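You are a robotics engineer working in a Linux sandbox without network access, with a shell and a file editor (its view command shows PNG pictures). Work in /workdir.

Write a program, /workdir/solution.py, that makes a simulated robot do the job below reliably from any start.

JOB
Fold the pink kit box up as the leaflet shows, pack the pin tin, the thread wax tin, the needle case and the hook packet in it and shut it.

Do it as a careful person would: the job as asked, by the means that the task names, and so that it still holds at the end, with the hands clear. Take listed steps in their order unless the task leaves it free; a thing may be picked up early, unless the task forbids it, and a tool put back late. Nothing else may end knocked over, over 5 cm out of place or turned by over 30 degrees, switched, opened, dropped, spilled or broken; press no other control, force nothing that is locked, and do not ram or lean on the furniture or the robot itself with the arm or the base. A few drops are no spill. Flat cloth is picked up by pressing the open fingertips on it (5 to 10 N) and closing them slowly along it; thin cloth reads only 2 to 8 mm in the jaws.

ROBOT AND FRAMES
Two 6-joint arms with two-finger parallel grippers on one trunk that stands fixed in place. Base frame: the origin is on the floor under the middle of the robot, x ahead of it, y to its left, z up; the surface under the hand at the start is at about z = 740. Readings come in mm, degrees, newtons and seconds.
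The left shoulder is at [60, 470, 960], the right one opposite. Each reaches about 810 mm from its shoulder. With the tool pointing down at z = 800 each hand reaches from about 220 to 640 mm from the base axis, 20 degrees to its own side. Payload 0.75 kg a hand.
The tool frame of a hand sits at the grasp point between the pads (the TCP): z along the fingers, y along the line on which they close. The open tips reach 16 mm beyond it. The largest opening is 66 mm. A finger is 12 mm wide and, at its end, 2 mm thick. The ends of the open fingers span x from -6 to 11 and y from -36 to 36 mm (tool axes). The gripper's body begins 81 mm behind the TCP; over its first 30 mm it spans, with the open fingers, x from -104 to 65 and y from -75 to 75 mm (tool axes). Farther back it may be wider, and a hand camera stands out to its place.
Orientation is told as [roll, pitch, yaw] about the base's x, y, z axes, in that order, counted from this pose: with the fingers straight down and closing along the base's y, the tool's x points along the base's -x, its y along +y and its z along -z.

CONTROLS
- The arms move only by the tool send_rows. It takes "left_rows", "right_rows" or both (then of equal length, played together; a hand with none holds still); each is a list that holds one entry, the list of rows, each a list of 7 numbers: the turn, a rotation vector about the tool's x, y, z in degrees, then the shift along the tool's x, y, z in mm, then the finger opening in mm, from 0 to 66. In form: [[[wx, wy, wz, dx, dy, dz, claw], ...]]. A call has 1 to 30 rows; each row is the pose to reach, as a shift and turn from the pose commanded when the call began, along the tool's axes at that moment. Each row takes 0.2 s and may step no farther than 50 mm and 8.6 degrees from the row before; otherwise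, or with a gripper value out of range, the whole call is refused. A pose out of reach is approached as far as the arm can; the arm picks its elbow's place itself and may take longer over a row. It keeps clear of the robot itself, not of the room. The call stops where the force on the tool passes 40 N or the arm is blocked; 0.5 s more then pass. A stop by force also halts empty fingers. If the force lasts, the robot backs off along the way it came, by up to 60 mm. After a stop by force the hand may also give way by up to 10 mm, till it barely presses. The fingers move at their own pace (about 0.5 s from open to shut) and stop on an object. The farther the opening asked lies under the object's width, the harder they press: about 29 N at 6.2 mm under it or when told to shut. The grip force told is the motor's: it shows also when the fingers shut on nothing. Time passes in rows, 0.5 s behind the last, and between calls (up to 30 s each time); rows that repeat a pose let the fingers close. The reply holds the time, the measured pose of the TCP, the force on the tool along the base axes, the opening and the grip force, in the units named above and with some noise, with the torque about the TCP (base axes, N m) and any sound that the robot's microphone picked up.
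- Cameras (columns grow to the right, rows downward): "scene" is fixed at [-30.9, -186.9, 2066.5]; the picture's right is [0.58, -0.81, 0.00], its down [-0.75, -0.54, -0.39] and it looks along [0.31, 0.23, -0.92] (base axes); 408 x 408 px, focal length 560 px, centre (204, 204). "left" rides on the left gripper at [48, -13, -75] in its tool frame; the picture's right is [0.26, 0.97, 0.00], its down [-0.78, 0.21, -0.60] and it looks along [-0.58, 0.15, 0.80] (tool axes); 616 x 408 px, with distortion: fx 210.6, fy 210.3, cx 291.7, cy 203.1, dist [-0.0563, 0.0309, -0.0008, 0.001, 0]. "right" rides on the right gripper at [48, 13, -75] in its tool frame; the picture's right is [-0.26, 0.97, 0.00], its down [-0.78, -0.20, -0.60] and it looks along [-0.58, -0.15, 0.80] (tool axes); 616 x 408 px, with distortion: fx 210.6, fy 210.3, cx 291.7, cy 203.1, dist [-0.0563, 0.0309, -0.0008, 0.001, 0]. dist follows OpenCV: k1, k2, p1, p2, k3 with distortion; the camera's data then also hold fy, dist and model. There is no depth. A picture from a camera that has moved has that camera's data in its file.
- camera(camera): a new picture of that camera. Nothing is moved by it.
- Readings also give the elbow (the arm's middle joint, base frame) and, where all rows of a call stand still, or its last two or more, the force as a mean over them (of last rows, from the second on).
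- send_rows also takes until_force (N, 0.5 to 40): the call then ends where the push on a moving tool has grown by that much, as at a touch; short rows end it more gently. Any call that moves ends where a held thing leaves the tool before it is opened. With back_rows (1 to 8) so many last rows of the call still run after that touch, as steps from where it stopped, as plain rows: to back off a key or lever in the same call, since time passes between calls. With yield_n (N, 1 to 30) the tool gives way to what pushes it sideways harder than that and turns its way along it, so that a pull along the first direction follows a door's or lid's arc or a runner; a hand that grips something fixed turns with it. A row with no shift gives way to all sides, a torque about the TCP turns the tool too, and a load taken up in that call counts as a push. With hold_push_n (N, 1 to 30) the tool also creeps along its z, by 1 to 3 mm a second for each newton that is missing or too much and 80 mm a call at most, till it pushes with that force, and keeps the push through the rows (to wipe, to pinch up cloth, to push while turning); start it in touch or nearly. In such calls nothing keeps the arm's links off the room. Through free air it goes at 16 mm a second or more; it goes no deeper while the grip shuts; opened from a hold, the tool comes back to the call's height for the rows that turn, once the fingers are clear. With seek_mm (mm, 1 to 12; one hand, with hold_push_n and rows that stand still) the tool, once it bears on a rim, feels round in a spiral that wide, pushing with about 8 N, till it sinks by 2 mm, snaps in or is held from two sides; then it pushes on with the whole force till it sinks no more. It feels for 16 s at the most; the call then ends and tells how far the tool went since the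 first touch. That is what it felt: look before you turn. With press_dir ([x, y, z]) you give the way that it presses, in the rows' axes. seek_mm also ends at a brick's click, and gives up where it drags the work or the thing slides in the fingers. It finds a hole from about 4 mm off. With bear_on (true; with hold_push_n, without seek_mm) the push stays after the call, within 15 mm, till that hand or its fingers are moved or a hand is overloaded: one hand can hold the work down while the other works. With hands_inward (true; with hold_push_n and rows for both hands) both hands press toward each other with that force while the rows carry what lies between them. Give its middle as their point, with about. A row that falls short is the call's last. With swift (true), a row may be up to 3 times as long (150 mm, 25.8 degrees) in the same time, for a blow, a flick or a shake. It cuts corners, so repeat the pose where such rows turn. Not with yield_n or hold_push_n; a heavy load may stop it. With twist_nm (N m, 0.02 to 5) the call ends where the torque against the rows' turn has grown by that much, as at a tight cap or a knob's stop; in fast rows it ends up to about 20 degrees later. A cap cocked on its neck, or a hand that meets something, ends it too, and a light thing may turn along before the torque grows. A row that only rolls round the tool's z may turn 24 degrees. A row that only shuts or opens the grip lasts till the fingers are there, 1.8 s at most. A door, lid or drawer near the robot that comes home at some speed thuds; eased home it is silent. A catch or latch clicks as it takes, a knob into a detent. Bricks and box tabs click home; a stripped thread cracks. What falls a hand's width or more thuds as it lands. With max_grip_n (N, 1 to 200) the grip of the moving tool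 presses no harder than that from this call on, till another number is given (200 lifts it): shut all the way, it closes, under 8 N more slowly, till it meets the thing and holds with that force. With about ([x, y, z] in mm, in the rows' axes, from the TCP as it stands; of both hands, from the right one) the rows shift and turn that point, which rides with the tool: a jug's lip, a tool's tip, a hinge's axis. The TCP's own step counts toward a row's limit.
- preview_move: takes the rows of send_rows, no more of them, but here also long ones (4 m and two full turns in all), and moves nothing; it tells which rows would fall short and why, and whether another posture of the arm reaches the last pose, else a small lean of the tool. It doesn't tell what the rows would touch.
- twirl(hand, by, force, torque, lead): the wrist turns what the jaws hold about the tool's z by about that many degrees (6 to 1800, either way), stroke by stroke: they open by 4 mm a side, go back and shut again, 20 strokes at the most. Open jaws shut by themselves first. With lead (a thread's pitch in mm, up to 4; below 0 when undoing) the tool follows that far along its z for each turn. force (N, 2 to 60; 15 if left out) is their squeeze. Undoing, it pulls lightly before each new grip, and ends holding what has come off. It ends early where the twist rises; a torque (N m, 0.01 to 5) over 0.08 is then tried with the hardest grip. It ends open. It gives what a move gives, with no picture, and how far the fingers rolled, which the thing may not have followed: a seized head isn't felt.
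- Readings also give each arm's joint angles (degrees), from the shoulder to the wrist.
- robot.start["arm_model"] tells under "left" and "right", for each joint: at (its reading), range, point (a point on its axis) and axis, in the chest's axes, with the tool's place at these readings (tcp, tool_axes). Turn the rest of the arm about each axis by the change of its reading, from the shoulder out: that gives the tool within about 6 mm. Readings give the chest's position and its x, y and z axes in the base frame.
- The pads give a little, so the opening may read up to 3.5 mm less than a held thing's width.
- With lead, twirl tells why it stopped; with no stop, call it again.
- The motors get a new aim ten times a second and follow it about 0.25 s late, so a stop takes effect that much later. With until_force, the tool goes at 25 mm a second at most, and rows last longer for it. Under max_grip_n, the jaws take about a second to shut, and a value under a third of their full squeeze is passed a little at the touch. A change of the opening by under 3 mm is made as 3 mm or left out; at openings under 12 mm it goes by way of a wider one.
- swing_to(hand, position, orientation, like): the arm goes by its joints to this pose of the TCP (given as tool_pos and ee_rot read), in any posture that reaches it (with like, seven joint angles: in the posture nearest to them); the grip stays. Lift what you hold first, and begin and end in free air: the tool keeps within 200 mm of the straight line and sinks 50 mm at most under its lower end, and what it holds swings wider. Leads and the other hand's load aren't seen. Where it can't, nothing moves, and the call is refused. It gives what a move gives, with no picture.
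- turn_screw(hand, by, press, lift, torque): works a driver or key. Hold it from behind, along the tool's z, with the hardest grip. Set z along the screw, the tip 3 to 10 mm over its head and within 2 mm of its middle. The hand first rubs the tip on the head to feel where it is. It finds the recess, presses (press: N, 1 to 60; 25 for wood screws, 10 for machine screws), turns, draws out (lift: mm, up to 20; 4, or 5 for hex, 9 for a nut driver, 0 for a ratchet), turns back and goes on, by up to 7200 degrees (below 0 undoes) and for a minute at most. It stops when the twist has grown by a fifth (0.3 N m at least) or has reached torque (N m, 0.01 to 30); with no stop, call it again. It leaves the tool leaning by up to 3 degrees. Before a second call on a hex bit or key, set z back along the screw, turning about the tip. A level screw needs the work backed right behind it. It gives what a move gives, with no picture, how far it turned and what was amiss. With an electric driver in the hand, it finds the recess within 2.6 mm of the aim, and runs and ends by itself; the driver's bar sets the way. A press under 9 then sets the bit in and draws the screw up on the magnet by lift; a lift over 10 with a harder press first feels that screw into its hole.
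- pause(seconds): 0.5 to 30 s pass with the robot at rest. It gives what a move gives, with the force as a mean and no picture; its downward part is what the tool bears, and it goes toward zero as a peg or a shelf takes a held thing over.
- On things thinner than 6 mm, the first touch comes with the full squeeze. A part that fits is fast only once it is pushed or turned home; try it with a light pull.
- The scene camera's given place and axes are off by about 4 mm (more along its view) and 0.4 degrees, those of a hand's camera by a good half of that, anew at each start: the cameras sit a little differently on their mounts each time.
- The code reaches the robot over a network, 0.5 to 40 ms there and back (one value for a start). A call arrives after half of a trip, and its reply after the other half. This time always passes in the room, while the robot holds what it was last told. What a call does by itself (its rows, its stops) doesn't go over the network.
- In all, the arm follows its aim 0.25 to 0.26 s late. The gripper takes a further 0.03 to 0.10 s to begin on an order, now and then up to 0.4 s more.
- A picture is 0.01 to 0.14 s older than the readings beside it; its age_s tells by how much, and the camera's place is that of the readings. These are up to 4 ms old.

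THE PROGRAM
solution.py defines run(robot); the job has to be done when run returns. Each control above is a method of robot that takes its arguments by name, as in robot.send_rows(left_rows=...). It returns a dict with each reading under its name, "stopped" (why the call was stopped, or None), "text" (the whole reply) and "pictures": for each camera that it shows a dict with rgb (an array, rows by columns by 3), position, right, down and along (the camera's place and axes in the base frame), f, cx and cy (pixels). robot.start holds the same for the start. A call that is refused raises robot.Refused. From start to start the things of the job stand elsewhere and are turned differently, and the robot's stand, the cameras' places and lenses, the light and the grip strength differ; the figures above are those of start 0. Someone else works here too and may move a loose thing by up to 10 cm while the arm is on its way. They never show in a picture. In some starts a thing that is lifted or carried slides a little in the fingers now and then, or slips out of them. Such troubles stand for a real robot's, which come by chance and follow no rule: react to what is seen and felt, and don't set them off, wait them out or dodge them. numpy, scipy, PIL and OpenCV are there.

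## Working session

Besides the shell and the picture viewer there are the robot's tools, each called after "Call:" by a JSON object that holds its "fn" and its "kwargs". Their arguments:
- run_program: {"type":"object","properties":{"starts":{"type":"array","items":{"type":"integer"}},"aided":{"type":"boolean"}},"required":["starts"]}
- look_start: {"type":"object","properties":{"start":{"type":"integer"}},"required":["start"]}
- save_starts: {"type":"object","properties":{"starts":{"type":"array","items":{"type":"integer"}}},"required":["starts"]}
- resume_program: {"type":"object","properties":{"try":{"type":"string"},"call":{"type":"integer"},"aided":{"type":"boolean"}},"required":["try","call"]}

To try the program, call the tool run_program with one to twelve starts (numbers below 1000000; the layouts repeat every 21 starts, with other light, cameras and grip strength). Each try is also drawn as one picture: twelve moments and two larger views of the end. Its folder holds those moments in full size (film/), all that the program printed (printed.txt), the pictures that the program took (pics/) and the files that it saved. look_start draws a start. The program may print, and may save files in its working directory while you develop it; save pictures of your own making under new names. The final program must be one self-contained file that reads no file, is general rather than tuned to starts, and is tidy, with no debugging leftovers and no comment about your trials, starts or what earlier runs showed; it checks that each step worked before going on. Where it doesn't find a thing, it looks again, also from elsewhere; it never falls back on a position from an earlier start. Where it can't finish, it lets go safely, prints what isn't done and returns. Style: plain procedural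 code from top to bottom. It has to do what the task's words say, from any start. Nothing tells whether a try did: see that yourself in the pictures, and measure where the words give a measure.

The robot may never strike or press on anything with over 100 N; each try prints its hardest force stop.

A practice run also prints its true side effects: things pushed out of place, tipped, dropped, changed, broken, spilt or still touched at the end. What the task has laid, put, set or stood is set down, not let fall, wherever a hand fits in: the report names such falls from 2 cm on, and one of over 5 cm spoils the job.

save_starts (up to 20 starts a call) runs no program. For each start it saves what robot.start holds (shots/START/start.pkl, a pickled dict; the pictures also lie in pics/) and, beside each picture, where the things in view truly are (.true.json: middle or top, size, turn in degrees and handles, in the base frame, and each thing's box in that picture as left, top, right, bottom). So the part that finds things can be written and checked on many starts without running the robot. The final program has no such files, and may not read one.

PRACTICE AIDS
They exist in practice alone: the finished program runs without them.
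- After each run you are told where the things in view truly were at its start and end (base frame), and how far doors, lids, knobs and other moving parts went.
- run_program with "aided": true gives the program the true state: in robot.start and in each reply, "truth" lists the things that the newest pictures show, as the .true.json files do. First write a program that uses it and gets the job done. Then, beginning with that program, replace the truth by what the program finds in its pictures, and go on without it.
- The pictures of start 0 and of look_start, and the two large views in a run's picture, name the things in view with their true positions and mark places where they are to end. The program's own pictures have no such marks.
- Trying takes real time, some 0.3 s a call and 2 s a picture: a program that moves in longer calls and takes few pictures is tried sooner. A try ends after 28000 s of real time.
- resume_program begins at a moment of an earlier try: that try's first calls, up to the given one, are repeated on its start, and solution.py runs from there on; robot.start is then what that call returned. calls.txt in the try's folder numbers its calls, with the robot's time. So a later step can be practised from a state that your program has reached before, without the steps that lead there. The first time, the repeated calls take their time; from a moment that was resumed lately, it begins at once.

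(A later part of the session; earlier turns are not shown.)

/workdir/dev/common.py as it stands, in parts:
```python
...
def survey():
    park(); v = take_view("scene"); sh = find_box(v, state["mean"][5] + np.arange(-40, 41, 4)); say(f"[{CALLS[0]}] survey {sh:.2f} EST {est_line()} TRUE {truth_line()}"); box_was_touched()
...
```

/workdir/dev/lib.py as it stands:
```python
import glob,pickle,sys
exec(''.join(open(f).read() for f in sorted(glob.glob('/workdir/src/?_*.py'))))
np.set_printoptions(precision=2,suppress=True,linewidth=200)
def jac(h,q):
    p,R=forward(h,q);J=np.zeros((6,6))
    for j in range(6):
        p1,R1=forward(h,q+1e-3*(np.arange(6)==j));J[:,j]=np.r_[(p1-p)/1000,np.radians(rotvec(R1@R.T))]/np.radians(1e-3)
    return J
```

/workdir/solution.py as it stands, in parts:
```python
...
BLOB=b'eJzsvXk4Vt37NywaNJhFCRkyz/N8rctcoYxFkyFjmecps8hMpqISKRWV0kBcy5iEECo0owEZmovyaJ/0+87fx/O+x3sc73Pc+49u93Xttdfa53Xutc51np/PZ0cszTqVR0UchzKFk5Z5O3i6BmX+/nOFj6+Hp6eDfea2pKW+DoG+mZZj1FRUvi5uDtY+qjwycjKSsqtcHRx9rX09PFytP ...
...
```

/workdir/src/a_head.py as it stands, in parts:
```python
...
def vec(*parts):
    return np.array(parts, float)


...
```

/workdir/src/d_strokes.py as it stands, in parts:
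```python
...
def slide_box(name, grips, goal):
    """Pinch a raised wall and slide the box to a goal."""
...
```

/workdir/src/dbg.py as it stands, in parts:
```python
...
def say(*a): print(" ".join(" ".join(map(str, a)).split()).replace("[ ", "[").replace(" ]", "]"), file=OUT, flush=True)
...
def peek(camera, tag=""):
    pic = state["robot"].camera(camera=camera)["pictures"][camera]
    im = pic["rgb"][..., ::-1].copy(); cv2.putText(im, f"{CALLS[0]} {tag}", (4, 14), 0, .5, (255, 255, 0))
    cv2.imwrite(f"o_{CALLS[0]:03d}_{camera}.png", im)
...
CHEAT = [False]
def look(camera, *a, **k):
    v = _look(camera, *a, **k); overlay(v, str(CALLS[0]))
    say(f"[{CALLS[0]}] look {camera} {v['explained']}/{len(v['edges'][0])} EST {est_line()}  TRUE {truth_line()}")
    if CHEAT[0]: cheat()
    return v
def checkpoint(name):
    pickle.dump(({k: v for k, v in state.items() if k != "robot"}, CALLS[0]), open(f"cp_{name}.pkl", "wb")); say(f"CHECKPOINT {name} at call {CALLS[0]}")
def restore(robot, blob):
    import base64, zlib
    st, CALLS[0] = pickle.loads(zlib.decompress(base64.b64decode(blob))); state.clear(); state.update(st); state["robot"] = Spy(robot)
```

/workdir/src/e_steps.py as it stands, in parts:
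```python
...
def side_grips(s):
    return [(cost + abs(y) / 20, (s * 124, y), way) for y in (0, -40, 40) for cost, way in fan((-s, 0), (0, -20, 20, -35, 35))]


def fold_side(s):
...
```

```bash
cd /workdir; cat src/d_strokes.py
```

```text
# ---------------------------------------------------------------- strokes
# A stroke's poses are made in the box frame, so that they follow each new look at the box.

ELASTIC_BEND = 16.0
FULL_BEND = 142.0
KEPT_SHARE = 0.58
CREASE_MOMENT = 1.2
FREE = cKDTree([-1000 * UP])
Plan = namedtuple("Plan", "worth room hand choice hold balls")


def from_box(pose, place=None):
    b, B = place or box_pose()
    return Pose(b + B @ pose.p, B @ pose.R, pose.claw, B @ pose.force)


def stroke(hand, *poses, step=10):
    move(hand, *map(from_box, poses), step=step)


def raised(pose, rise):
    return pose._replace(p=pose.p + UP * rise, force=np.zeros(3))


def withdrawn(pose, way):
    return pose._replace(p=pose.p - pose.R[:, 2] * way, force=np.zeros(3))


def tip_at(point, R, finger, claw, force=np.zeros(3)):
    """The pose with a fingertip over a point and its lowest corner at that point's height."""
    p = point - R @ fingertip(finger, claw)
    p[2] = point[2] - (finger_edges(finger, claw) @ R[2]).min()
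    return Pose(p, R, claw, force)


def pinching(angles, name, spot, way, flip, claw):
    """The pose with the fingers on both faces of a panel, pointing along a way of the blank, their tips at a spot."""
    point, F = panel_point(angles, name, spot)
    R = F @ tool_axes(vec(*way, 0), flip * UP)
    return Pose(point - R @ TIP, R, claw)


def rate(hand, options, obstacles, count):
    """The best of some options (cost, choice, poses) for one hand; each pose has its trees for body and fingers."""
    plans = []
    for cost, choice, poses in options:
        poses = [from_box(pose) for pose in poses]
        room, filled = min(25, 2 * min(joint_margin(hand, pose.p, pose.R) for pose in poses) + 6), []
        for pose, (body, fingers) in zip(poses, obstacles):
            if room > -10:
                filled.append(hand_balls(hand, *pose[:3]))
                room = min(room, room_around(filled[-1]) + 5, room_from_card(filled[-1], body, FINGERS) + 5,
                           2 * room_from_card(filled[-1], fingers) + 12)
        if room > -10:
            plans.append(Plan(room - cost, room, hand, choice, None, tuple(map(np.concatenate, zip(*filled)))))
    return sorted(plans, key=lambda plan: -plan.worth)[:count]


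def press_options(hand, spots):
    """Ways to press shut fingertips on spots of the flat card, the first spots and the upright ways first."""
    b, B = box_pose()
    heading = np.degrees(np.arctan2(*((b - shoulder(hand)) @ B)[1::-1]))
    for k, spot in enumerate(spots):
        for lean, toward in [(0, 0)] + list(product((15, 25, 35, 45), (-60, -30, 0, 30, 60))):
            for spin in range(0, 360, 45):
                pose = tip_at(vec(*spot, CARD), leaning(spin, lean, heading + toward), 0, 0)
                yield k + lean / 15, pose, [pose]


def plan_stroke(options, shapes, touched, spots=(), hands=HANDS):
    """Choose a hand and an option, and for the other hand a way to hold the card down on one of the spots."""
    obstacles = [(card_tree([shape]), card_tree([shape], touched)) for shape in shapes]
    swept, plans = card_tree([creases(), *shapes]), []
    for hand in hands:
        works = rate(hand, options, obstacles, 16)
        if not spots:
            plans += works
        elif works:
            for work, hold in product(works, rate(other(hand), press_options(other(hand), spots), [(swept, swept)], 150)):
                room = min(work.room, hold.room, 0.7 * gap_between(work.balls, hold.balls))
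                cost = work.room - work.worth + hold.room - hold.worth
                plans.append(work._replace(worth=room - cost, room=room, hold=hold.choice))
    return max(plans, key=lambda plan: plan.worth, default=None)


def hold_down(hand, pose, force=-12 * UP):
    """Press shut fingertips on the flat card."""
    travel(hand, from_box(raised(pose, 60)))
    stroke(hand, raised(pose, 8), pose._replace(force=-5 * UP))
    move(hand, hand_pose(hand)._replace(claw=0, force=box_pose()[1] @ force))


def let_up(hand, rise=60):
    here = hand_pose(hand)._replace(claw=state["claw", hand])
    move(hand, here, raised(here, rise), step=15)


def expect(name, value, spread):
    reset(SLOT["creases"][[INDEX[name]]], value, spread)


def box_was_touched():
    loosen(SLOT["box"], [5, 5, 0, 0, 0, 2.5])


def chosen(plan, what):
    if plan is None or plan.room < 0:
        raise Mishap(f"no room to {what}")
    say(what, plan_line(plan))
    return plan


def dwell(seconds):
    """Keep a crease bent, so that it takes its set."""
    state["reply"] = state["robot"].pause(seconds=seconds)


def slack(pose):
    return pose._replace(force=np.zeros(3))


# ---------------------------------------------------------------- lifting a panel off the mat
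# One leaning finger of the open hand takes the free edge up: first with its very tip, by friction,
# until the crease has a set, and then from beneath.

LIFT_CLAW, PRISE_LEAN = 56.0, 11.0
Edge = namedtuple("Edge", "crease panel spot width")


def lifted(edge, bend):
    """Crease angles while an edge is lifted: the creases between it and the one that folds give a little."""
    _, hinge, out, _ = PANELS[edge.crease]
    length = (vec(*edge.spot) - hinge) @ out
    changed = {name: angle(name) + ELASTIC_BEND * load(edge, bend) * (vec(*edge.spot) - PANELS[name][1]) @ out / length
               for name in carried_by(edge.panel)[:-len(carried_by(edge.crease))]}
    return creases({**changed, edge.crease: bend})


def load(edge, bend):
    """The share of its first stiffness with which a crease resists a bend."""
    return np.interp(bend - angle(edge.crease), [0, ELASTIC_BEND, 60], [0, 1, 0.7])


def carrying(edge, bend, lean, finger, under, squeeze=0):
    """The pose in which a finger bears the edge, its tip so far under it and squeezing it toward the crease."""
    shape, out = lifted(edge, bend), vec(*PANELS[edge.crease][2], 0)
    point, F = panel_point(shape, edge.panel, edge.spot)
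    R, claw = turn(np.cross(UP, out) * lean) @ tool_axes(-UP, finger * out), np.interp(bend, [100, 125], [LIFT_CLAW, 14])
    chord = (point - panel_point(shape, edge.crease, PANELS[edge.crease][1])[0]) @ np.stack([out, UP], 1)
    lift = load(edge, bend) * CREASE_MOMENT * edge.width / np.linalg.norm(chord)
    force = unit(chord) @ (lift * np.stack([UP, -out]) - squeeze * np.stack([out, UP]))
    corner = point - F[:, 2] * CARD / 2
    if under == 0:
        return tip_at(corner, R, finger, claw, force)
    tip = corner + under * (R[:, 2] if F[:, 2] @ R[:, 2] < 0 else -F @ out)
    return Pose(tip - R @ fingertip(finger, claw), R, claw, force)


def plan_lift(edge, top, spots):
    bends = (0, 50, 95, top)
    options = [(abs(lean - 25) / 4, (edge, lean, finger),
                [carrying(edge, bend, lean if bend else PRISE_LEAN, finger, 10 * (bend > 0)) for bend in bends])
               for lean in (15, 20, 25) for finger in (-1, 1)]
    return plan_stroke(options, [lifted(edge, bend) for bend in bends],
                       [name for name in NAMES if edge.crease in carried_by(name)], spots)


def gap_under(edge):
    return panel_point(creases(), edge.panel, edge.spot)[0][2] - CARD / 2


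def prise_up(hand, edge, finger, squeeze):
    """Slide a fingertip over the mat until the gripper's motor feels the edge, and take that up by friction."""
    out, at = vec(*PANELS[edge.crease][2], 0), carrying(edge, 0, PRISE_LEAN, finger, 0)
    outside = at._replace(p=at.p + 6 * out)
    stroke(hand, raised(outside, 5), outside._replace(force=-5 * UP), step=6)
    for push in squeeze + vec(2, 3.5, 5):
        stroke(hand, at._replace(p=at.p - 3 * out, force=-4 * UP - push * out), step=3)
        tell(hand, f"push {push}", finger)
        if state["reply"][hand + "_grip_force"] > squeeze:
            break
    arc = [carrying(edge, bend, PRISE_LEAN, finger, 0, push) for bend in np.linspace(0, 36, 13)]
    stroke(hand, *(pose._replace(p=pose.p - (3 + k / 4) * out) for k, pose in enumerate(arc)), step=5)
    tell(hand, "prised", finger)
    stroke(hand, slack(arc[-1]._replace(p=arc[-1].p + 10 * out)), step=5)


def lift_edge(plan, top, squeeze):
    """Take an edge off the mat and carry it up till its crease is bent to the top angle; the other hand holds."""
    hand, (edge, lean, finger), out = plan.hand, plan.choice, vec(*PANELS[plan.choice[0].crease][2], 0)

    def beside(lean, under):
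        at = slack(carrying(edge, angle(edge.crease), lean, finger, under))
        return at._replace(p=at.p + 10 * out)

    travel(hand, from_box(raised(beside(PRISE_LEAN, 0), 25)))
    look(hand)
    for harder in (0, 1, 2):
        if gap_under(edge) < 4:
            prise_up(hand, edge, finger, squeeze + harder)
            box_was_touched()
            expect(edge.crease, 8, 8)
            look(hand)
    if gap_under(edge) < 4:
        raise Mishap("the edge slips off the finger")
    under = min(10, gap_under(edge) - 1)
    stroke(hand, beside(lean, under), *(
        carrying(edge, bend, lean, finger, np.interp(bend, [40, 60], [under, 11]), np.interp(bend, [30, 60], [4, 0]))
        for bend in np.linspace(angle(edge.crease), top, int(top / 7))))
    box_was_touched()


def ease_off(plan, top):
    """Let a carried panel spring back, and draw the hand away."""
    edge, lean, finger = plan.choice
    way = [slack(carrying(edge, bend, lean, finger, 11)) for bend in np.linspace(top, KEPT_SHARE * top - 10, 7)]
    stroke(plan.hand, *way, withdrawn(way[-1], 50), step=20)
    expect(edge.crease, KEPT_SHARE * top, 8)


# ---------------------------------------------------------------- pinching

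def plan_pinch(name, grips, shapes, spots=()):
    """Choose among grips (cost, spot, way) on a panel that is to take some shapes."""
    options = [(cost, (spot, way, flip), [pinching(shape, name, spot, way, flip, 20) for shape in shapes])
               for cost, spot, way in grips for flip in (-1, 1)]
    return plan_stroke(options, shapes, [name], spots)


def take_hold(hand, name, grip):
    travel(hand, from_box(withdrawn(pinching(creases(), name, *grip, 36), 55)))
    look(hand)
    around = pinching(creases(), name, *grip, 36)
    stroke(hand, withdrawn(around, 40), around)
    set_claw(hand, 0)
    if not 0.3 < state["reply"][hand + "_gripper_width"] < 14:
        raise Mishap("the fingers missed the card")


def let_go(hand):
    set_claw(hand, 30)
    move(hand, withdrawn(aimed_pose(hand), 60), step=15)


# ---------------------------------------------------------------- moving the box

def placed(x, y, yaw):
    return vec(x, y, TABLE), rot_z(yaw)


def way_to(goal):
    """Places of the box from where it is to a goal (x, y, yaw)."""
    now = state["mean"][SLOT["box"][[0, 1, 5]]]
    shift = np.r_[goal[:2] - now[:2], wrap(goal[2] - now[2])]
    n = int(max(np.linalg.norm(shift[:2]) / 10, abs(shift[2]) / 2.5)) + 1
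    return [now + shift * k / n for k in range(n + 1)]


def slide_box(name, grips, goal):
    """Pinch a raised wall and slide the box to a goal."""
    way, tree, plans = way_to(goal), card_tree([creases()], [name]), []
    if len(way) <= 2:
        return
    for hand, (cost, spot, direction), flip in product(HANDS, grips, (-1, 1)):
        pose, (b, B) = pinching(creases(), name, spot, direction, flip, 20), box_pose()
        ends = [from_box(pose, placed(*place)) for place in (way[0], way[len(way) // 2], way[-1])]
        options = [(cost, (spot, direction, flip), [Pose((end.p - b) @ B, B.T @ end.R, 20) for end in ends])]
        plans += rate(hand, options, [(tree, tree)] + [(FREE, FREE)] * 2, 1)
    plan = chosen(max(plans, key=lambda plan: plan.worth, default=None), "take hold of the box")
    park(other(plan.hand))
    take_hold(plan.hand, name, plan.choice)
    held = pinching(creases(), name, *plan.choice, 0)
    move(plan.hand, *(from_box(held, placed(*place)) for place in way_to(goal)[::2] + [goal]), step=25)
    box_is_near(goal, 6)
    let_go(plan.hand)
    look(plan.hand)
```

```bash
cd /workdir; cat src/e_steps.py; cat src/dbg.py; cat dev/common.py; cat dev/mk.py
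```

```text
# ---------------------------------------------------------------- the sides and the ears

def fan(way, turns):
    return [(abs(deg) / 5, (rot_z(deg) @ vec(*way, 0))[:2]) for deg in turns]


def side_grips(s):
    return [(cost + abs(y) / 20, (s * 124, y), way) for y in (0, -40, 40) for cost, way in fan((-s, 0), (0, -20, 20, -35, 35))]


def fold_side(s):
    name = "side", s
    plans = [plan_lift(Edge(name, name, (s * 144.4, y), 136.6), FULL_BEND, [(0, y), (-s * 40, y), (-s * 70, y)])
             for y in (0, -40, 40)]
    plan = chosen(max(filter(None, plans), key=lambda plan: plan.worth, default=None), "lift a side")
    park(plan.hand)
    hold_down(other(plan.hand), plan.hold, vec(4 * s, 0, -18))
    lift_edge(plan, FULL_BEND, 6)
    tell(plan.hand, "bent"); dwell(5); tell(plan.hand, "held")
    ease_off(plan, FULL_BEND)
    look(plan.hand)
    park(plan.hand)
    let_up(other(plan.hand))


def ear_path(name, R):
    """Shut fingertips sweep an ear round, from outside the box to its full bend."""
    s, end = name[1], PANELS[name][2][1]
    poses = []
    for bend in (-35, -10, 15, 40, 65, 90, 110, 130, 150):
        along = vec(-s * np.sin(np.radians(bend)), end * np.cos(np.radians(bend)), 0)
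        across = np.cross(UP, along) * s * end
        depth = np.max(finger_edges(0, 0)[:4 * 16] @ R.T @ across - R @ TIP @ across)
        point = vec(s * np.interp(bend, [90, 150], [98, 104]), end * 68.3, 27) + 34 * along - (CARD / 2 + depth) * across
        poses.append(tip_at(point, R, 0, 0, (bend > 0) * across))
    return poses


def plan_ears(names, spots):
    plans = []
    for hand in HANDS:
        b, B = box_pose()
        heading = np.degrees(np.arctan2(*((b - shoulder(hand)) @ B)[1::-1]))
        axes = [(lean / 10, leaning(spin, lean, heading)) for lean in (0, 12, 24) for spin in range(0, 360, 45)]
        options = [(cost, R, [ear_path(name, R)[k] for name in names for k in (0, 4, 8)]) for cost, R in axes]
        shapes = [creases({name: bend}) for name in names for bend in (0, 65, 140)]
        plans.append(plan_stroke(options, shapes, NAMES, spots, [hand]))
    return max(filter(None, plans), key=lambda plan: plan.worth, default=None)


def fold_ears(names, spots):
    plan = chosen(plan_ears(names, spots), "fold the ears")
    park(plan.hand)
    hold_down(other(plan.hand), plan.hold, -10 * UP)
    for name in names:
        path = ear_path(name, plan.choice)
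        travel(plan.hand, from_box(raised(path[0], 45)))
        look(plan.hand)
        stroke(plan.hand, *path, step=12)
        tell(plan.hand, "bent"); dwell(4); peek(plan.hand)
        stroke(plan.hand, *map(slack, path[:2:-1]), raised(path[3], 45), step=20)
        expect(name, KEPT_SHARE * FULL_BEND, 10)
        look(plan.hand)
    park(plan.hand)
    let_up(other(plan.hand))

import pickle, time, copy, warnings
warnings.simplefilter("ignore")
np.set_printoptions(precision=1, suppress=True, linewidth=200)
OUT = open("dbg.txt", "w")
def say(*a): print(" ".join(" ".join(map(str, a)).split()).replace("[ ", "[").replace(" ]", "]"), file=OUT, flush=True)
CALLS = [0]
TRUTH = {}
TN = {"floor": "", "front": " front wall", "rim": " wall top", "inner": " inner wall", "back": " back wall", "lid": " lid", "flap": " lid flap"}
for s_, n_ in ((-1, " left"), (1, " right")):
    TN.update({("side", s_): n_ + " side", ("front ear", s_): n_ + " front ear", ("back ear", s_): n_ + " back ear", ("wing", s_): n_ + " lid wing"})
def short(n): return n if isinstance(n, str) else n[0][0] + n[0].split()[-1][0:2] + "-+"[n[1] > 0]
class Spy:
    def __init__(s, r): s.r = r; s.start = r.start; s.Refused = r.Refused; s.note(r.start)
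    def note(s, r):
        if r.get("truth"):
            TRUTH.clear(); TRUTH.update({t["name"]: t for t in r["truth"]})
    def __getattr__(s, n):
        def f(**k):
            CALLS[0] += 1
            r = getattr(s.r, n)(**k); s.note(r)
            extra = [l for l in r["text"].split("\n") if not l.startswith(("time_s", "left_", "right_", "chest", "left joints", "right joints", "taken", "stops so far"))]
            if extra: say("  [%d]" % CALLS[0], " | ".join(extra))
            return r
        return f
def truth_line():
    b = TRUTH.get("pink kit box")
    return (f"({b['centre'][0]:.0f},{b['centre'][1]:.0f},{b['centre'][2]-740:.0f},{b['yaw']:.0f}" + (f",t{b['tilt']}) " if b['tilt'] else ") ") if b else "") + " ".join(f"{short(n)}={TRUTH['pink kit box' + TN[n]]['now']:.0f}" for n in NAMES[1:] if "pink kit box" + TN[n] in TRUTH and abs(TRUTH['pink kit box' + TN[n]]['now']) > .5)
def est_line():
    return f"{state['mean'][SLOT['box']][[0,1,5]]} " + " ".join(f"{short(n)}={angle(n):.0f}" for n in NAMES[1:] if abs(angle(n)) > .5)
def tell(hand, tag=""):
    p, R = hand_pose(hand); b, B = box_pose(); r = state["reply"]
    say(f"[{CALLS[0]}] {tag} {hand} tcp{(p-b)@B} err{(p-aimed_pose(hand)[0])@B} q{np.round(read_joints(hand)).astype(int)} F{np.array(r[hand+'_contact_force'])@B} w{r[hand+'_gripper_width']} g{r[hand+'_grip_force']}")
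def project(view, X):
    o, C = camera_pose(view); Y = (np.atleast_2d(X) - o) @ C
    uv = cv2.projectPoints(Y, np.zeros(3), np.zeros(3), *lens(view["picture"]))[0].reshape(-1, 2)
    uv[(Y[:, 2] < 5) | (abs(Y[:, :2] / Y[:, 2:]).max(1) > 2.2)] = -99
    return uv
def overlay(view, name):
    im = view["picture"]["rgb"][..., ::-1].copy(); b, B = box_pose(); o, C = camera_in_box(view, state["mean"])
    _, pts, _, _ = model_outline(panel_frames(state["mean"][SLOT["creases"]]), o, C, view["picture"]["f"])
    if len(pts):
        for u, v in project(view, pts @ B.T + b):
            if 0 <= u < im.shape[1] - 1 and 0 <= v < im.shape[0] - 1: im[int(round(v)), int(round(u))] = (0, 255, 255)
    cv2.putText(im, name, (4, 14), 0, .5, (255, 255, 0))
    cv2.imwrite(f"o_{CALLS[0]:03d}_{view['camera']}.png", im)
def peek(camera, tag=""):
    pic = state["robot"].camera(camera=camera)["pictures"][camera]
    im = pic["rgb"][..., ::-1].copy(); cv2.putText(im, f"{CALLS[0]} {tag}", (4, 14), 0, .5, (255, 255, 0))
    cv2.imwrite(f"o_{CALLS[0]:03d}_{camera}.png", im)
_look = look
CHEAT = [False]
def look(camera, *a, **k):
    v = _look(camera, *a, **k); overlay(v, str(CALLS[0]))
    say(f"[{CALLS[0]}] look {camera} {v['explained']}/{len(v['edges'][0])} EST {est_line()}  TRUE {truth_line()}")
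    if CHEAT[0]: cheat()
    return v
def checkpoint(name):
    pickle.dump(({k: v for k, v in state.items() if k != "robot"}, CALLS[0]), open(f"cp_{name}.pkl", "wb")); say(f"CHECKPOINT {name} at call {CALLS[0]}")
def restore(robot, blob):
    import base64, zlib
    st, CALLS[0] = pickle.loads(zlib.decompress(base64.b64decode(blob))); state.clear(); state.update(st); state["robot"] = Spy(robot)


def calibrate(robot):
    begin(robot); state["robot"] = Spy(robot)
    t = TRUTH["pink kit box"]; state["mean"][SLOT["box"]] = [*t["centre"][:2], 0, 0, 0, t["yaw"]]
    known = {h: fit_fingers(h, robot.start["pictures"][h], 66) for h in HANDS}
    for c in ("scene", "left", "right"):
        v = make_view(c, robot.start["pictures"][c], robot.start); state["mean"], state["cov"], n = fit_view(v); say(c, n, len(v["edges"][0]), est_line())
    for h in HANDS: swing(h, parked(h))
    look("scene")
    for h in HANDS:
        s = SIDE[h]; c = vec(420, 100 * s, 0)
        for d, z, yaw, lean, tw in (((0, 0), 900, 0, 10, 180), ((0, -40 * s), 850, -70 * s, 30, -90 * s), ((40, 0), 840, -120 * s, 12, 180), ((-20, -40*s), 850, 30 * s, 35, -40 * s), ((0, 20*s), 820, -60 * s, 0, 0)):
            swing(h, Pose(c + vec(*d, z), leaning(yaw, lean, tw), 66)); v = look(h)
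            known[h] = known[h] or fit_fingers(h, v["picture"], 66)
        swing(h, parked(h))
        for k in ("offset", "mount", "sag"): say(h, known[h], k, state["mean"][SLOT[h, k]].round(2).tolist(), np.sqrt(np.diag(state["cov"]))[SLOT[h, k]].round(2).tolist())
def tip_now(h, finger):
    p, R, w, _ = hand_pose(h); b, B = box_pose()
    return np.r_[((p + R @ fingertip(finger, w) - b) @ B)[:2], (finger_edges(finger, w) @ R[2]).min() + p[2] - 740]
def tell(hand, tag="", finger=0):
    p, R = hand_pose(hand)[:2]; b, B = box_pose(); r = state["reply"]
    say(f"[{CALLS[0]}] {tag} {hand[0]} tip{tip_now(hand, finger)} err{(p-aimed_pose(hand)[0])@B} q{np.round(read_joints(hand)).astype(int)} F{np.linalg.norm(r[hand+'_contact_force']):.0f} w{r[hand+'_gripper_width']} g{r[hand+'_grip_force']} {truth_line()}")
def cheat():
    state["mean"][SLOT["creases"][1:]] = [TRUTH["pink kit box" + TN[n]]["now"] if "pink kit box" + TN[n] in TRUTH else angle(n) for n in NAMES[1:]]
def plan_line(p):
    np.set_printoptions(precision=1, suppress=True, linewidth=200, legacy="1.25")
    h='' if p.hold is None else ' hold %s l%.0f'%((p.hold.p+p.hold.R@TIP)[:2].round().astype(int),np.degrees(np.arccos(-p.hold.R[2,2])))
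    return 'PLAN %.0f/%.0f %s %s%s'%(p.worth,p.room,p.hand[0],p.choice,h)
def survey():
    park(); v = take_view("scene"); sh = find_box(v, state["mean"][5] + np.arange(-40, 41, 4)); say(f"[{CALLS[0]}] survey {sh:.2f} EST {est_line()} TRUE {truth_line()}"); box_was_touched()
def drag(goal):
    for _ in range(3):
        way = way_to(goal)
        if len(way) <= 2: break
        tree = card_tree([creases()]); ob = [(tree, tree)]
        spots = {"right": [(0, -30)], "left": [(0, 200)]}
        hold = {h: rate(h, press_options(h, spots[h]), ob, 1)[0].choice for h in HANDS}
        for h in HANDS: hold_down(h, hold[h], -9 * UP)
        pull = unit(np.r_[(way[-1] - way[0])[:2], 0]) * 4
        send({h: [(joints_for(h, p), 0, -9 * UP + pull) for p in (from_box(hold[h], placed(*pl)) for pl in way)] for h in HANDS})
        for h in HANDS: let_up(h)
        survey()
"""usage: mk.py exp.py [checkpoint.pkl]  -> solution.py"""
import sys,glob,base64,zlib,pickle
s=''.join(open(f).read() for f in sorted(glob.glob('src/?_*.py')))+open('src/dbg.py').read()
if len(sys.argv)>2:
    st,n=pickle.load(open(sys.argv[2],'rb'));st['reply']={k:v for k,v in st['reply'].items() if k not in('pictures','truth')}
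    s+='BLOB=%r\n'%base64.b64encode(zlib.compress(pickle.dumps((st,n))));print('resume at call',n)
else: s+='BLOB=None\n'
open('solution.py','w').write(s+open(sys.argv[1]).read())
```

```bash
cd /workdir; cat src/b_vision.py; cat dev/e.py | tail -25; cat dev/plan1.py; cat dev/sheet.py
```

```text
# ---------------------------------------------------------------- pictures

def camera_given(picture):
    axes = np.stack([picture["right"], picture["down"], picture["along"]], 1)
    return np.array(picture["position"], float), Rotation.from_matrix(axes).as_matrix()


def lens(picture):
    K = np.array([[picture["f"], 0, picture["cx"] - 0.5], [0, picture.get("fy", picture["f"]), picture["cy"] - 0.5],
                  [0, 0, 1]])
    return K, np.array(picture.get("dist", np.zeros(5)), float)


def undistort(picture, pixels):
    """Pixels as points of the ideal image plane, one unit before the camera."""
    if len(pixels) == 0:
        return np.zeros((0, 2))
    pixels = np.array(pixels, float).reshape(-1, 1, 2)
    return cv2.undistortPointsIter(pixels, *lens(picture), None, None, (3, 15, 1e-4)).reshape(-1, 2)


def colours(picture):
    """The smoothed picture and its log ratios red/green and blue/green, balanced on the cutting mat."""
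    image = cv2.GaussianBlur(picture["rgb"].astype(np.float32), (0, 0), 0.9) + 2
    red, blue = np.log(image[..., 0] / image[..., 1]), np.log(image[..., 2] / image[..., 1])
    mat = (red < -0.25) & (red > -0.65) & (blue < -0.1) & (blue > -0.45) & (image[..., 1] > 50)
    if mat.sum() > 1500:
        red, blue = red - np.median(red[mat]) - 0.44, blue - np.median(blue[mat]) - 0.23
    return image, red, blue


def card_and_mat(image, red, blue):
    card = (red > 0.14) & (red < 0.6) & (blue > -0.12) & (blue < 0.13) & (image[..., 0] > 70)
    return card, (red < -0.17) & (blue < -0.08) & (image[..., 1] > 35)


def find_edges(picture, layer, least, bright, dark):
    """Edges of a layer between two masks, on the ideal image plane, with normals toward the dark side."""
    gx, gy = (cv2.Sobel(layer, cv2.CV_32F, *d) / 8 for d in ((1, 0), (0, 1)))
    strength = np.hypot(gx, gy)
    rows, cols = (i + 4 for i in np.nonzero(strength[4:-4, 4:-4] > least))
    pixels, peak = np.stack([cols, rows], 1).astype(float), strength[rows, cols]
    normals = -np.stack([gx[rows, cols], gy[rows, cols]], 1) / peak[:, None]

    def beside(values, step, order=0):
        return map_coordinates(values, (pixels + step * normals).T[::-1], order=order, mode="nearest")

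    before, after = beside(strength, -1, 1), beside(strength, 1, 1)
    keep = (peak > before) & (peak >= after) & beside(bright, -2.5) & beside(dark, 2.5)
    shift = 0.5 * (before - after) / np.minimum(before - 2 * peak + after, -1e-6)
    pixels, normals = (pixels + shift[:, None] * normals)[keep], normals[keep]
    points = undistort(picture, pixels)
    along = undistort(picture, pixels + normals[:, ::-1] * [-1, 1]) - points
    return points, along[:, ::-1] * [1, -1] / np.linalg.norm(along, axis=1, keepdims=True)


def card_edges(picture):
    image, red, blue = colours(picture)
    return find_edges(picture, image[..., 0], 5, *card_and_mat(image, red, blue))


# ---------------------------------------------------------------- the estimate
# One Gaussian estimate holds the box's pose, its crease angles, and the errors of the arms and cameras.

def state_slots():
    sizes = {"box": 6, "creases": len(NAMES), "scene": 6}
    for hand in HANDS:
        sizes.update({(hand, "offset"): 6, (hand, "play"): 6, (hand, "mount"): 6, (hand, "sag"): 2})
    ends = np.cumsum(list(sizes.values()))
    return {name: np.arange(end - n, end) for (name, n), end in zip(sizes.items(), ends)}, ends[-1]


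SLOT, STATE_SIZE = state_slots()
PLAY = vec(0.3, 0.15, 0.2, 0.3, 0.3, 0.35)
state = {}


def begin_estimate(start):
    spread = np.zeros(STATE_SIZE)
    spread[SLOT["box"]] = [30, 30, 0.1, 0.03, 0.03, 8]
    spread[SLOT["creases"]] = 0.1
    spread[SLOT["scene"]] = [4, 4, 7, 0.4, 0.4, 0.4]
    for hand in HANDS:
        spread[SLOT[hand, "offset"]] = [1.5, 1.5, 1.5, 3, 3, 3]
        spread[SLOT[hand, "play"]] = PLAY
        spread[SLOT[hand, "mount"]] = [2, 2, 3.5, 0.3, 0.3, 0.3]
        spread[SLOT[hand, "sag"]] = 0.7
        p, R = read_pose(start, hand)
        o, C = camera_given(start["pictures"][hand])
        state["mount", hand] = (o - p) @ R, R.T @ C
    state["mean"], state["cov"] = np.zeros(STATE_SIZE), np.diag(spread ** 2)


def read_pose(reply, hand):
    R = Rotation.from_euler("xyz", reply[hand + "_ee_rot"], degrees=True).as_matrix()
    return np.array(reply[hand + "_tool_pos"], float), R @ np.diag([-1.0, 1.0, -1.0])


def reset(slots, mean, spread):
    """Forget what is known of some entries of the estimate."""
    state["cov"][slots, :] = state["cov"][:, slots] = 0
    state["mean"][slots], state["cov"][slots, slots] = mean, np.square(spread)


def loosen(slots, spread):
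    state["cov"][slots, slots] += np.square(spread)


def joint_error(hand, q, x):
    """True minus read joint angles."""
    error = x[SLOT[hand, "offset"]] + x[SLOT[hand, "play"]]
    error[1:3] += x[SLOT[hand, "sag"]] * (np.sin(np.radians([q[1] + 11, q[1] + q[2]])) - 0.8)
    return error


def true_from_read(hand, p, R, x=None):
    q = inverse(hand, p, R)
    return forward(hand, q + joint_error(hand, q, state["mean"] if x is None else x))


def box_pose(x=None):
    box = (state["mean"] if x is None else x)[SLOT["box"]]
    return box[:3] + UP * TABLE, turn([box[3], box[4], 0]) @ rot_z(box[5])


def angle(name):
    return state["mean"][SLOT["creases"][INDEX[name]]]


def creases(changed=()):
    """All crease angles, some of them changed."""
    angles = state["mean"][SLOT["creases"]].copy()
    for name, value in dict(changed).items():
        angles[INDEX[name]] = value
    return angles


def camera_pose(view, x=None):
    """Where the camera of a view truly was."""
    x = state["mean"] if x is None else x
    if view["camera"] == "scene":
        (o, C), error = camera_given(view["picture"]), x[SLOT["scene"]]
        return o + error[:3], turn(error[3:]) @ C
    hand = view["camera"]
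    (p, R), (o, C), error = true_from_read(hand, *view["read"], x), state["mount", hand], x[SLOT[hand, "mount"]]
    return p + R @ (o + error[:3]), R @ turn(error[3:]) @ C


def camera_in_box(view, x):
    (o, C), (b, B) = camera_pose(view, x), box_pose(x)
    return (o - b) @ B, B.T @ C


def camera_jacobian(view, x):
    """How the camera's place and axes in the box frame change with the estimate."""
    camera = view["camera"]
    own = [SLOT["scene"]] if camera == "scene" else [SLOT[camera, part] for part in ("offset", "mount", "sag")]
    o, C = camera_in_box(view, x)
    J = np.zeros((6, STATE_SIZE))
    for i in np.concatenate([SLOT["box"], *own]):
        o1, C1 = camera_in_box(view, x + 0.01 * (np.arange(STATE_SIZE) == i))
        W = C1 @ C.T
        J[:, i] = np.r_[o1 - o, W[2, 1], W[0, 2], W[1, 0]] / 0.01
    if camera != "scene":
        J[:, SLOT[camera, "play"]] = J[:, SLOT[camera, "offset"]]
    return J


def model_outline(frames, o, C, f):
    """The box's outline as a camera sees it: panels, points in the box frame, image points and outward normals."""
    R, t = frames[0][EDGE_PANEL], frames[1][EDGE_PANEL]
    eye = np.einsum("nij,ni->nj", R, o - t) - EDGE_POINT
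    rim_seen = eye[:, 0] * EDGE_TANGENT[:, 1] - eye[:, 1] * EDGE_TANGENT[:, 0] > 0
    flat = EDGE_POINT + np.outer(np.sign(eye[:, 2]) * np.where(rim_seen, -1, 1), UP * CARD / 2)
    points = np.einsum("nij,nj->ni", R, flat) + t
    seen, tangent = (points - o) @ C, np.einsum("nij,nj->ni", R, EDGE_TANGENT) @ C
    image = seen[:, :2] / np.maximum(seen[:, 2:], 1)
    along = tangent[:, :2] - image * tangent[:, 2:]
    normals = along[:, ::-1] * [-1, 1] * np.sign(eye[:, 2:]) / (np.linalg.norm(along, axis=1, keepdims=True) + 1e-9)
    k = np.nonzero((seen[:, 2] > 20) & (abs(image) < 2.2).all(1))[0]
    k = k[np.isinf(cast(frames, o, np.c_[image[k] + normals[k] * 1.5 / f, np.ones(len(k))] @ C.T))]
    return EDGE_PANEL[k], points[k], image[k], normals[k]


def edge_residuals(view, x, reach):
    """Match the view's edges to the model: residuals (pixels), their Jacobian, and which of them matched."""
    (edge, edge_normal), f = view["edges"], view["picture"]["f"]
    frames = panel_frames(x[SLOT["creases"]])
    o, C = camera_in_box(view, x)
    panel, points, image, normals = model_outline(frames, o, C, f)
    if len(panel) == 0 or len(edge) == 0:
        return np.zeros(0), np.zeros((0, STATE_SIZE)), np.zeros(0, bool)
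    gap, j = cKDTree(np.c_[image * f, normals * reach]).query(np.c_[edge * f, edge_normal * reach])
    panel, points, image, normals = panel[j], points[j], image[j], normals[j]
    gradient = np.c_[normals, -(normals * image).sum(1)] @ C.T * f / ((points - o) @ C[:, 2:])
    J = np.c_[-gradient, np.cross(gradient, points - o)] @ camera_jacobian(view, x)
    for i in range(1, len(NAMES)):
        _, crease, way, _ = PANELS[NAMES[i]]
        axis, pivot = frames[0][i] @ vec(way[1], -way[0], 0), frames[0][i] @ vec(*crease, 0) + frames[1][i]
        J[:, SLOT["creases"][i]] = np.radians(np.cross(points - pivot, gradient) @ axis) * MOVED_BY[panel, i]
    return ((image - edge) * normals).sum(1) * f, J, gap < reach


def fit_view(view, x=None, scales=(16, 10, 6, 4, 2.5, 1.5, 1, 1)):
    """The estimate as one view would change it: mean, covariance, and the number of edge points explained."""
    prior, information = state["mean"], np.linalg.inv(state["cov"])
    x = (prior if x is None else x).copy()
    for scale in scales:
        residual, J, matched = edge_residuals(view, x, 3 * scale + 6)
        weight = matched / (1 + (residual / scale) ** 2) ** 2 / (10 * scale ** 2)
        H = information + J.T @ (J * weight[:, None])
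        x -= np.linalg.solve(H, J.T @ (weight * residual) + information @ (x - prior))
    return x, np.linalg.inv(H), int((matched & (abs(residual) < 1.5)).sum())


def fit_fingers(hand, picture, claw):
    """Learn where a hand's camera sits from the outline of the fingertips; tells whether they were made out."""
    image = colours(picture)[0]
    dark = (image.max(2) < 110) & (np.ptp(image, axis=2) < 22)
    edge, edge_normal = find_edges(picture, image.mean(2), 5, ~dark, dark)
    corners = np.array([(-9.7, 2.2, -6), (-2, 0, 16), (7.5, 0, 16), (7.5, 3.2, 16), (12.1, 12.2, -6)]) + [0, claw / 2, 0]
    lines = [(s, corners[i] * [1, s, 1], corners[i + 1] * [1, s, 1]) for s in (-1, 1) for i in (0, 1, 3)]
    points = np.vstack([np.linspace(a, b, 24)[2:-2] for _, a, b in lines])
    tangents = np.repeat([s * (b - a) for s, a, b in lines], 20, 0)
    (o, C), slots, f = state["mount", hand], SLOT[hand, "mount"], picture["f"]
    prior, information, x = state["mean"], np.linalg.inv(state["cov"]), state["mean"].copy()
    for scale in (8, 5, 3, 2, 1, 1):
        eye, axes = o + x[slots[:3]], turn(x[slots[3:]]) @ C
        seen, tangent = (points - eye) @ axes, tangents @ axes
        image = seen[:, :2] / seen[:, 2:]
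        normals = (tangent[:, :2] - image * tangent[:, 2:])[:, ::-1] * [-1, 1]
        normals /= np.linalg.norm(normals, axis=1, keepdims=True)
        gap, j = cKDTree(np.c_[edge * f, edge_normal * 25]).query(np.c_[image * f, normals * 25])
        residual = ((image - edge[j]) * normals).sum(1) * f
        gradient = np.c_[normals, -(normals * image).sum(1)] @ axes.T * f / seen[:, 2:]
        J = np.zeros((len(points), STATE_SIZE))
        J[:, slots] = np.c_[-gradient, np.radians(np.cross(gradient, points - eye))]
        weight = (gap < 3 * scale + 3) / (1 + (residual / scale) ** 2) ** 2 / (3 * scale ** 2)
        H = information + J.T @ (J * weight[:, None])
        x -= np.linalg.solve(H, J.T @ (weight * residual) + information @ (x - prior))
    found = ((gap < 5) & (abs(residual) < 1)).reshape(6, -1).mean(1).min() > 0.4
    if found:
        state["mean"], state["cov"] = x, np.linalg.inv(H)
    return found


def make_view(camera, picture, reply):
    return {"camera": camera, "picture": picture, "edges": card_edges(picture),
            "read": None if camera == "scene" else read_pose(reply, camera)}



def pixels_of(view, points):
    """Where points of the base frame lie in a view's picture; those behind the camera or far aside, outside it."""
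    o, C = camera_pose(view)
    seen = (np.reshape(points, (-1, 3)) - o) @ C
    pixels = cv2.projectPoints(seen, np.zeros(3), np.zeros(3), *lens(view["picture"]))[0].reshape(-1, 2)
    pixels[(seen[:, 2] < 5) | (abs(seen[:, :2]).max(1) > 2.2 * seen[:, 2])] = -99
    return pixels


def on_plane(view, layer, xs, ys, z):
    """A layer of a picture as it lies on a level plane; rows go along x and columns along y."""
    grid = np.stack(np.meshgrid(xs, ys, [z], indexing="ij"), -1)
    return cv2.remap(layer.astype(np.float32), pixels_of(view, grid).astype(np.float32).reshape(len(xs), -1, 2), None,
                     cv2.INTER_LINEAR)


def box_candidates(view, yaws, cell=6):
    """Places (x, y, yaw) at which the card, folded as it is, covers most of the pink in a view; the best first."""
    image, red, blue = colours(view["picture"])
    card, hidden = card_and_mat(image, red, blue)[0], (image.max(2) < 110) & (np.ptp(image, axis=2) < 22)
    xs, ys = np.arange(-120, 960, cell), np.arange(-840, 780, cell)
    pink = on_plane(view, np.where(card, 1, np.where(hidden, 0, -1)), xs, ys, TABLE)
    eye, cloud, found = camera_pose(view)[0] - box_pose()[0], card_cloud(creases()), []
    for yaw in yaws:
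        points = cloud @ rot_z(yaw).T
        cells = np.round((points[:, :2] - np.outer(points[:, 2] / eye[2], eye[:2])) / cell).astype(int)
        shadow = np.zeros(np.ptp(cells, axis=0) + 1, np.float32)
        shadow[tuple((cells - cells.min(0)).T)] = 1
        cover = cv2.matchTemplate(pink, cv2.morphologyEx(shadow, cv2.MORPH_CLOSE, np.ones((3, 3))), cv2.TM_CCORR)
        corner = np.unravel_index(cover.argmax(), cover.shape) - cells.min(0)
        found.append((cover.max(), vec(xs[0] + corner[0] * cell, ys[0] + corner[1] * cell, yaw)))
    return [place for _, place in sorted(found, key=lambda entry: -entry[0])]


def box_is_near(place, spread):
    reset(SLOT["box"][[0, 1, 5]], place, [spread, spread, spread / 2])


def find_box(view, yaws):
    """Search a whole view for the box; tells the share of the card's edges that the place found explains."""
    fits = []
    for place in box_candidates(view, yaws)[:5]:
        box_is_near(place, 12)
        fits.append(fit_view(view))
    state["mean"], state["cov"], explained = max(fits, key=lambda fit: fit[2])
    return explained / max(len(view["edges"][0]), 100)
        for h in HANDS: let_up(h)
        survey()
def run(robot):
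    restore(robot, BLOB); CHEAT[0] = True; s = -1; name = ("side", s); look("scene")
    e = Edge(name, name, (s * 144.4, 0), 136.6)
    plan = chosen(plan_lift([e], [creases({name: a}) for a in (44, 90, 130)], [(70, 0), (70, 60), (70, -60), (0, 150)]), "lift side")
    h, (e, lean, f) = plan.hand, plan.choice
    hold_down(other(h), plan.hold)
    Z = np.zeros(3)
    P = lambda a: carrying(e, creases({name: a}), lean, f, 11, 0)._replace(force=Z)
    travel(h, from_box(withdrawn(P(25), 50))); look(h); stroke(h, P(25))
    def now(): return TRUTH["pink kit box" + TN[name]]["now"]
    def g(): return state["reply"][h + "_grip_force"]
    def wait(t):
        while t > 0: state["reply"] = state["robot"].pause(seconds=min(t, 30)); t -= 30
    for top, t in ((100, 0), (100, 5), (100, 10), (100, 20), (100, 30), (100, 60)):
        stroke(h, *[P(a) for a in range(30, top + 1, 10)], step=15); L = [f"top {top} wait {t}: {now()} g{g()}"]
        wait(t); L.append(f"{now()} g{g()}")
        stroke(h, *[P(a) for a in range(top, 29, -10)], step=15); L.append(f"rest {now()}"); say(*L)
    wait(60); say("after 60 s free", now()); cheat()
    for top, t in ((150, 0), (165, 0), (178, 0), (178, 5), (178, 20)):
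        stroke(h, *[P(a) for a in range(30, top + 1, 10)], P(top), P(top)._replace(force=-4 * UP), step=15); L = [f"top {top} wait {t}: {now()} g{g()}"]
        wait(t); L.append(f"{now()} g{g()}"); peek(h)
        stroke(h, *[P(a) for a in range(top, 29, -10)], step=15); L.append(f"rest {now()}"); say(*L)
    wait(30); say("after 30 s free", now()); cheat(); peek(h)
exec(open('/workdir/dev/lib.py').read())
import time
class Rb: pass
r=Rb(); r.start=pickle.load(open('/workdir/shots/9/start.pkl','rb')); begin(r)
def put(x,y,yaw): state['mean'][SLOT['box']]=[x,y,0,0,0,yaw]
def setc(d): state['mean'][SLOT['creases']]=0; state['mean'][SLOT['creases']]=creases(d)
def show(p):
    if p is None: return '-'
    h='' if p.hold is None else ' hold %s l%.0f'%((p.hold.p+p.hold.R@TIP)[:2].round().astype(int),np.degrees(np.arccos(-p.hold.R[2,2])))
    return '%.0f/%.0f %s %s%s'%(p.worth,p.room,p.hand[0],p.choice,h)
def extent():
    b,B=box_pose(); c=card_cloud(creases())@B.T+b; return c.min(0)[:2].round().astype(int),c.max(0)[:2].round().astype(int)
"""usage: sheet.py run [first last] [cols] -> view/a.png"""
import sys,glob,cv2,numpy as np
d=sorted(glob.glob(f'runs/{sys.argv[1]}*'))[-1];a=sys.argv[2:]
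fs=sorted(glob.glob(d+'/o_*.png'),key=lambda f:int(f.split('/')[-1].split('_')[1]));num=lambda f:int(f.split('/')[-1].split('_')[1])
if a and ',' in a[0]: fs=[f for f in fs if str(num(f)) in a[0].split(',')];a=[0,0]+a[1:]
elif a: fs=[f for f in fs if int(a[0])<=num(f)<=int(a[1])]
c=int(a[2]) if len(a)>2 else 3;s=float(a[3]) if len(a)>3 else .8
ims=[cv2.imread(f) for f in fs];ims=[np.pad(i,((0,0),(0,616-i.shape[1]),(0,0))) for i in ims]
while len(ims)%c: ims.append(ims[0]*0)
cv2.imwrite('view/a.png',cv2.resize(np.vstack([np.hstack(ims[i:i+c]) for i in range(0,len(ims),c)]),None,fx=s,fy=s,interpolation=cv2.INTER_AREA if s<1 else cv2.INTER_CUBIC));print(len(fs))
```

View /workdir/start0/pics/000_scene.png

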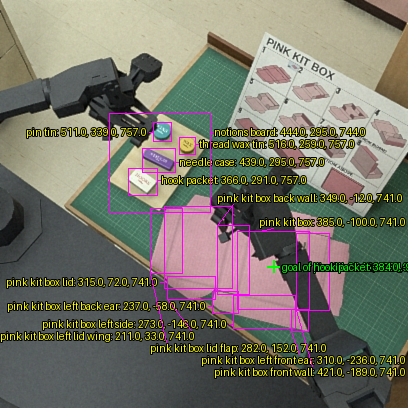

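```bash
cd /workdir; cat dev/common.py > dev/e.py; cat >> dev/e.py <<'EOF'
def run(robot):
    restore(robot, BLOB); CHEAT[0] = True
    try:
        look("scene")
        fold_side(-1); checkpoint("s1")
        slide_box(("side", -1), side_grips(-1), vec(365, -160, -12)); survey(); checkpoint("m1")
        fold_side(1); checkpoint("s2")
    except Mishap as e:
        say("MISHAP", e); peek("scene"); peek("left"); peek("right")
EOF
python3 dev/mk.py dev/e.py runs/018_start9/cp_drag.pkl
```

```text
resume at call 38
```

Call:
{"fn": "resume_program", "kwargs": {"try": "018_start9", "call": 38, "aided": true}}

```text
start 9: the program ran to its end; ended at 185 s after 45 calls; force stops 0; side effects: none; picture: runs/025_start9/film.png
truly, at the start (base frame, mm): pink kit box middle [448.0, -71.0, 741.0], turned 0.0 degrees; pin tin middle [528.0, 374.0, 757.0], turned -88.0 degrees; pink kit box inside top [448.0, -69.0, 743.0], turned 0.0 degrees; thread wax tin middle [532.0, 294.0, 757.0], turned -88.0 degrees; needle case middle [455.0, 331.0, 757.0], turned -84.0 degrees; hook packet middle [382.0, 328.0, 757.0], turned -93.0 degrees; notions board middle [460.0, 331.0, 744.0], turned -88.0 degrees; pink kit box left side middle [328.0, -71.0, 741.0], turned to 0.0 degrees (shut 90.0, open 0.0); pink kit box left back ear middle [328.0, 25.0, 741.0], turned to 0.0 degrees (shut 90.0, open 0.0); pink kit box lid flap middle [449.0, 201.0, 741.0], turned to 0.0 degrees (shut 90.0, open 0.0); pink kit box left lid wing middle [339.0, 119.0, 741.0], turned to 0.0 degrees (shut 90.0, open 0.0); pink kit box left front ear middle [328.0, -168.0, 741.0], turned to -0.0 degrees (shut 90.0, open 0.0); pink kit box back wall middle [449.0, 25.0,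 741.0], turned to -0.0 degrees (shut 90.0, open 0.0); pink kit box lid middle [449.0, 115.0, 741.0], turned to 0.0 degrees (shut 90.0, open 0.0); pink kit box front wall middle [448.0, -167.0, 741.0], turned to -0.0 degrees (shut 90.0, open 0.0); pink kit box wall top middle [448.0, -194.0, 741.0], turned to -0.0 degrees (shut 90.0, open 0.0)
truly, at the end (base frame, mm): pink kit box middle [378.0, -157.0, 742.0], turned -11.0 degrees; pin tin middle [528.0, 374.0, 757.0], turned -88.0 degrees; pink kit box inside top [378.0, -155.0, 743.0], turned -11.0 degrees; thread wax tin middle [532.0, 294.0, 757.0], turned -88.0 degrees; needle case middle [455.0, 331.0, 757.0], turned -84.0 degrees; hook packet middle [382.0, 328.0, 757.0], turned -93.0 degrees; pink kit box left side middle [279.0, -137.0, 765.0], turned to 80.4 degrees (shut 90.0, open 0.0); pink kit box left back ear middle [298.0, -44.0, 765.0], turned to -0.8 degrees (shut 90.0, open 0.0); pink kit box back wall middle [397.0, -63.0, 742.0], turned to -0.0 degrees (shut 90.0, open 0.0); pink kit box left front ear middle [260.0, -233.0, 765.0], turned to -0.7 degrees (shut 90.0, open 0.0); pink kit box front wall middle [359.0, -251.0, 742.0], turned to 0.0 degrees (shut 90.0, open 0.0); pink kit box right side middle [477.0, -177.0, 765.0], turned to 80.2 degrees (shut 90.0, open 0.0); pink kit box wall top middle [354.0, -278.0, 742.0], turned to -0.0 degrees (shut 90.0, open 0.0); pink kit box right back ear middle [495.0, -83.0, 765.0], turned to -0.7 degrees (shut 90.0, open 0.0); pink kit box inner wall middle [349.0, -304.0, 742.0], turned to -0.0 degrees (shut 90.0, open 0.0); pink kit box lid middle [414.0, 26.0, 741.0], turned to 0.0 degrees (shut 90.0, open 0.0)
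truly, parts that move: pink kit box left side turns from 90 (shut) to 0 (open) degrees: 0 at the start, 0 to 140 on the way, 80.4 at the end; pink kit box left back ear turns from 90 (shut) to 0 (open) degrees: 0 at the start, -11.3 to 0 on the way, -0.8 at the end; pink kit box lid flap turns from 90 (shut) to 0 (open) degrees: 0 at the start, 0 to 0 on the way, 0 at the end; pink kit box left lid wing turns from 90 (shut) to 0 (open) degrees: 0 at the start, 0 to 0.1 on the way, 0.1 at the end; pink kit box left front ear turns from 90 (shut) to 0 (open) degrees: -0 at the start, -11.3 to -0 on the way, -0.7 at the end; pink kit box back wall turns from 90 (shut) to 0 (open) degrees: -0 at the start, -0 to 0.1 on the way, -0 at the end; pink kit box lid turns from 90 (shut) to 0 (open) degrees: 0 at the start, 0 to 0 on the way, 0 at the end; pink kit box front wall turns from 90 (shut) to 0 (open) degrees: -0 at the start, -0 to 0.1 on the way, 0 at the end
```

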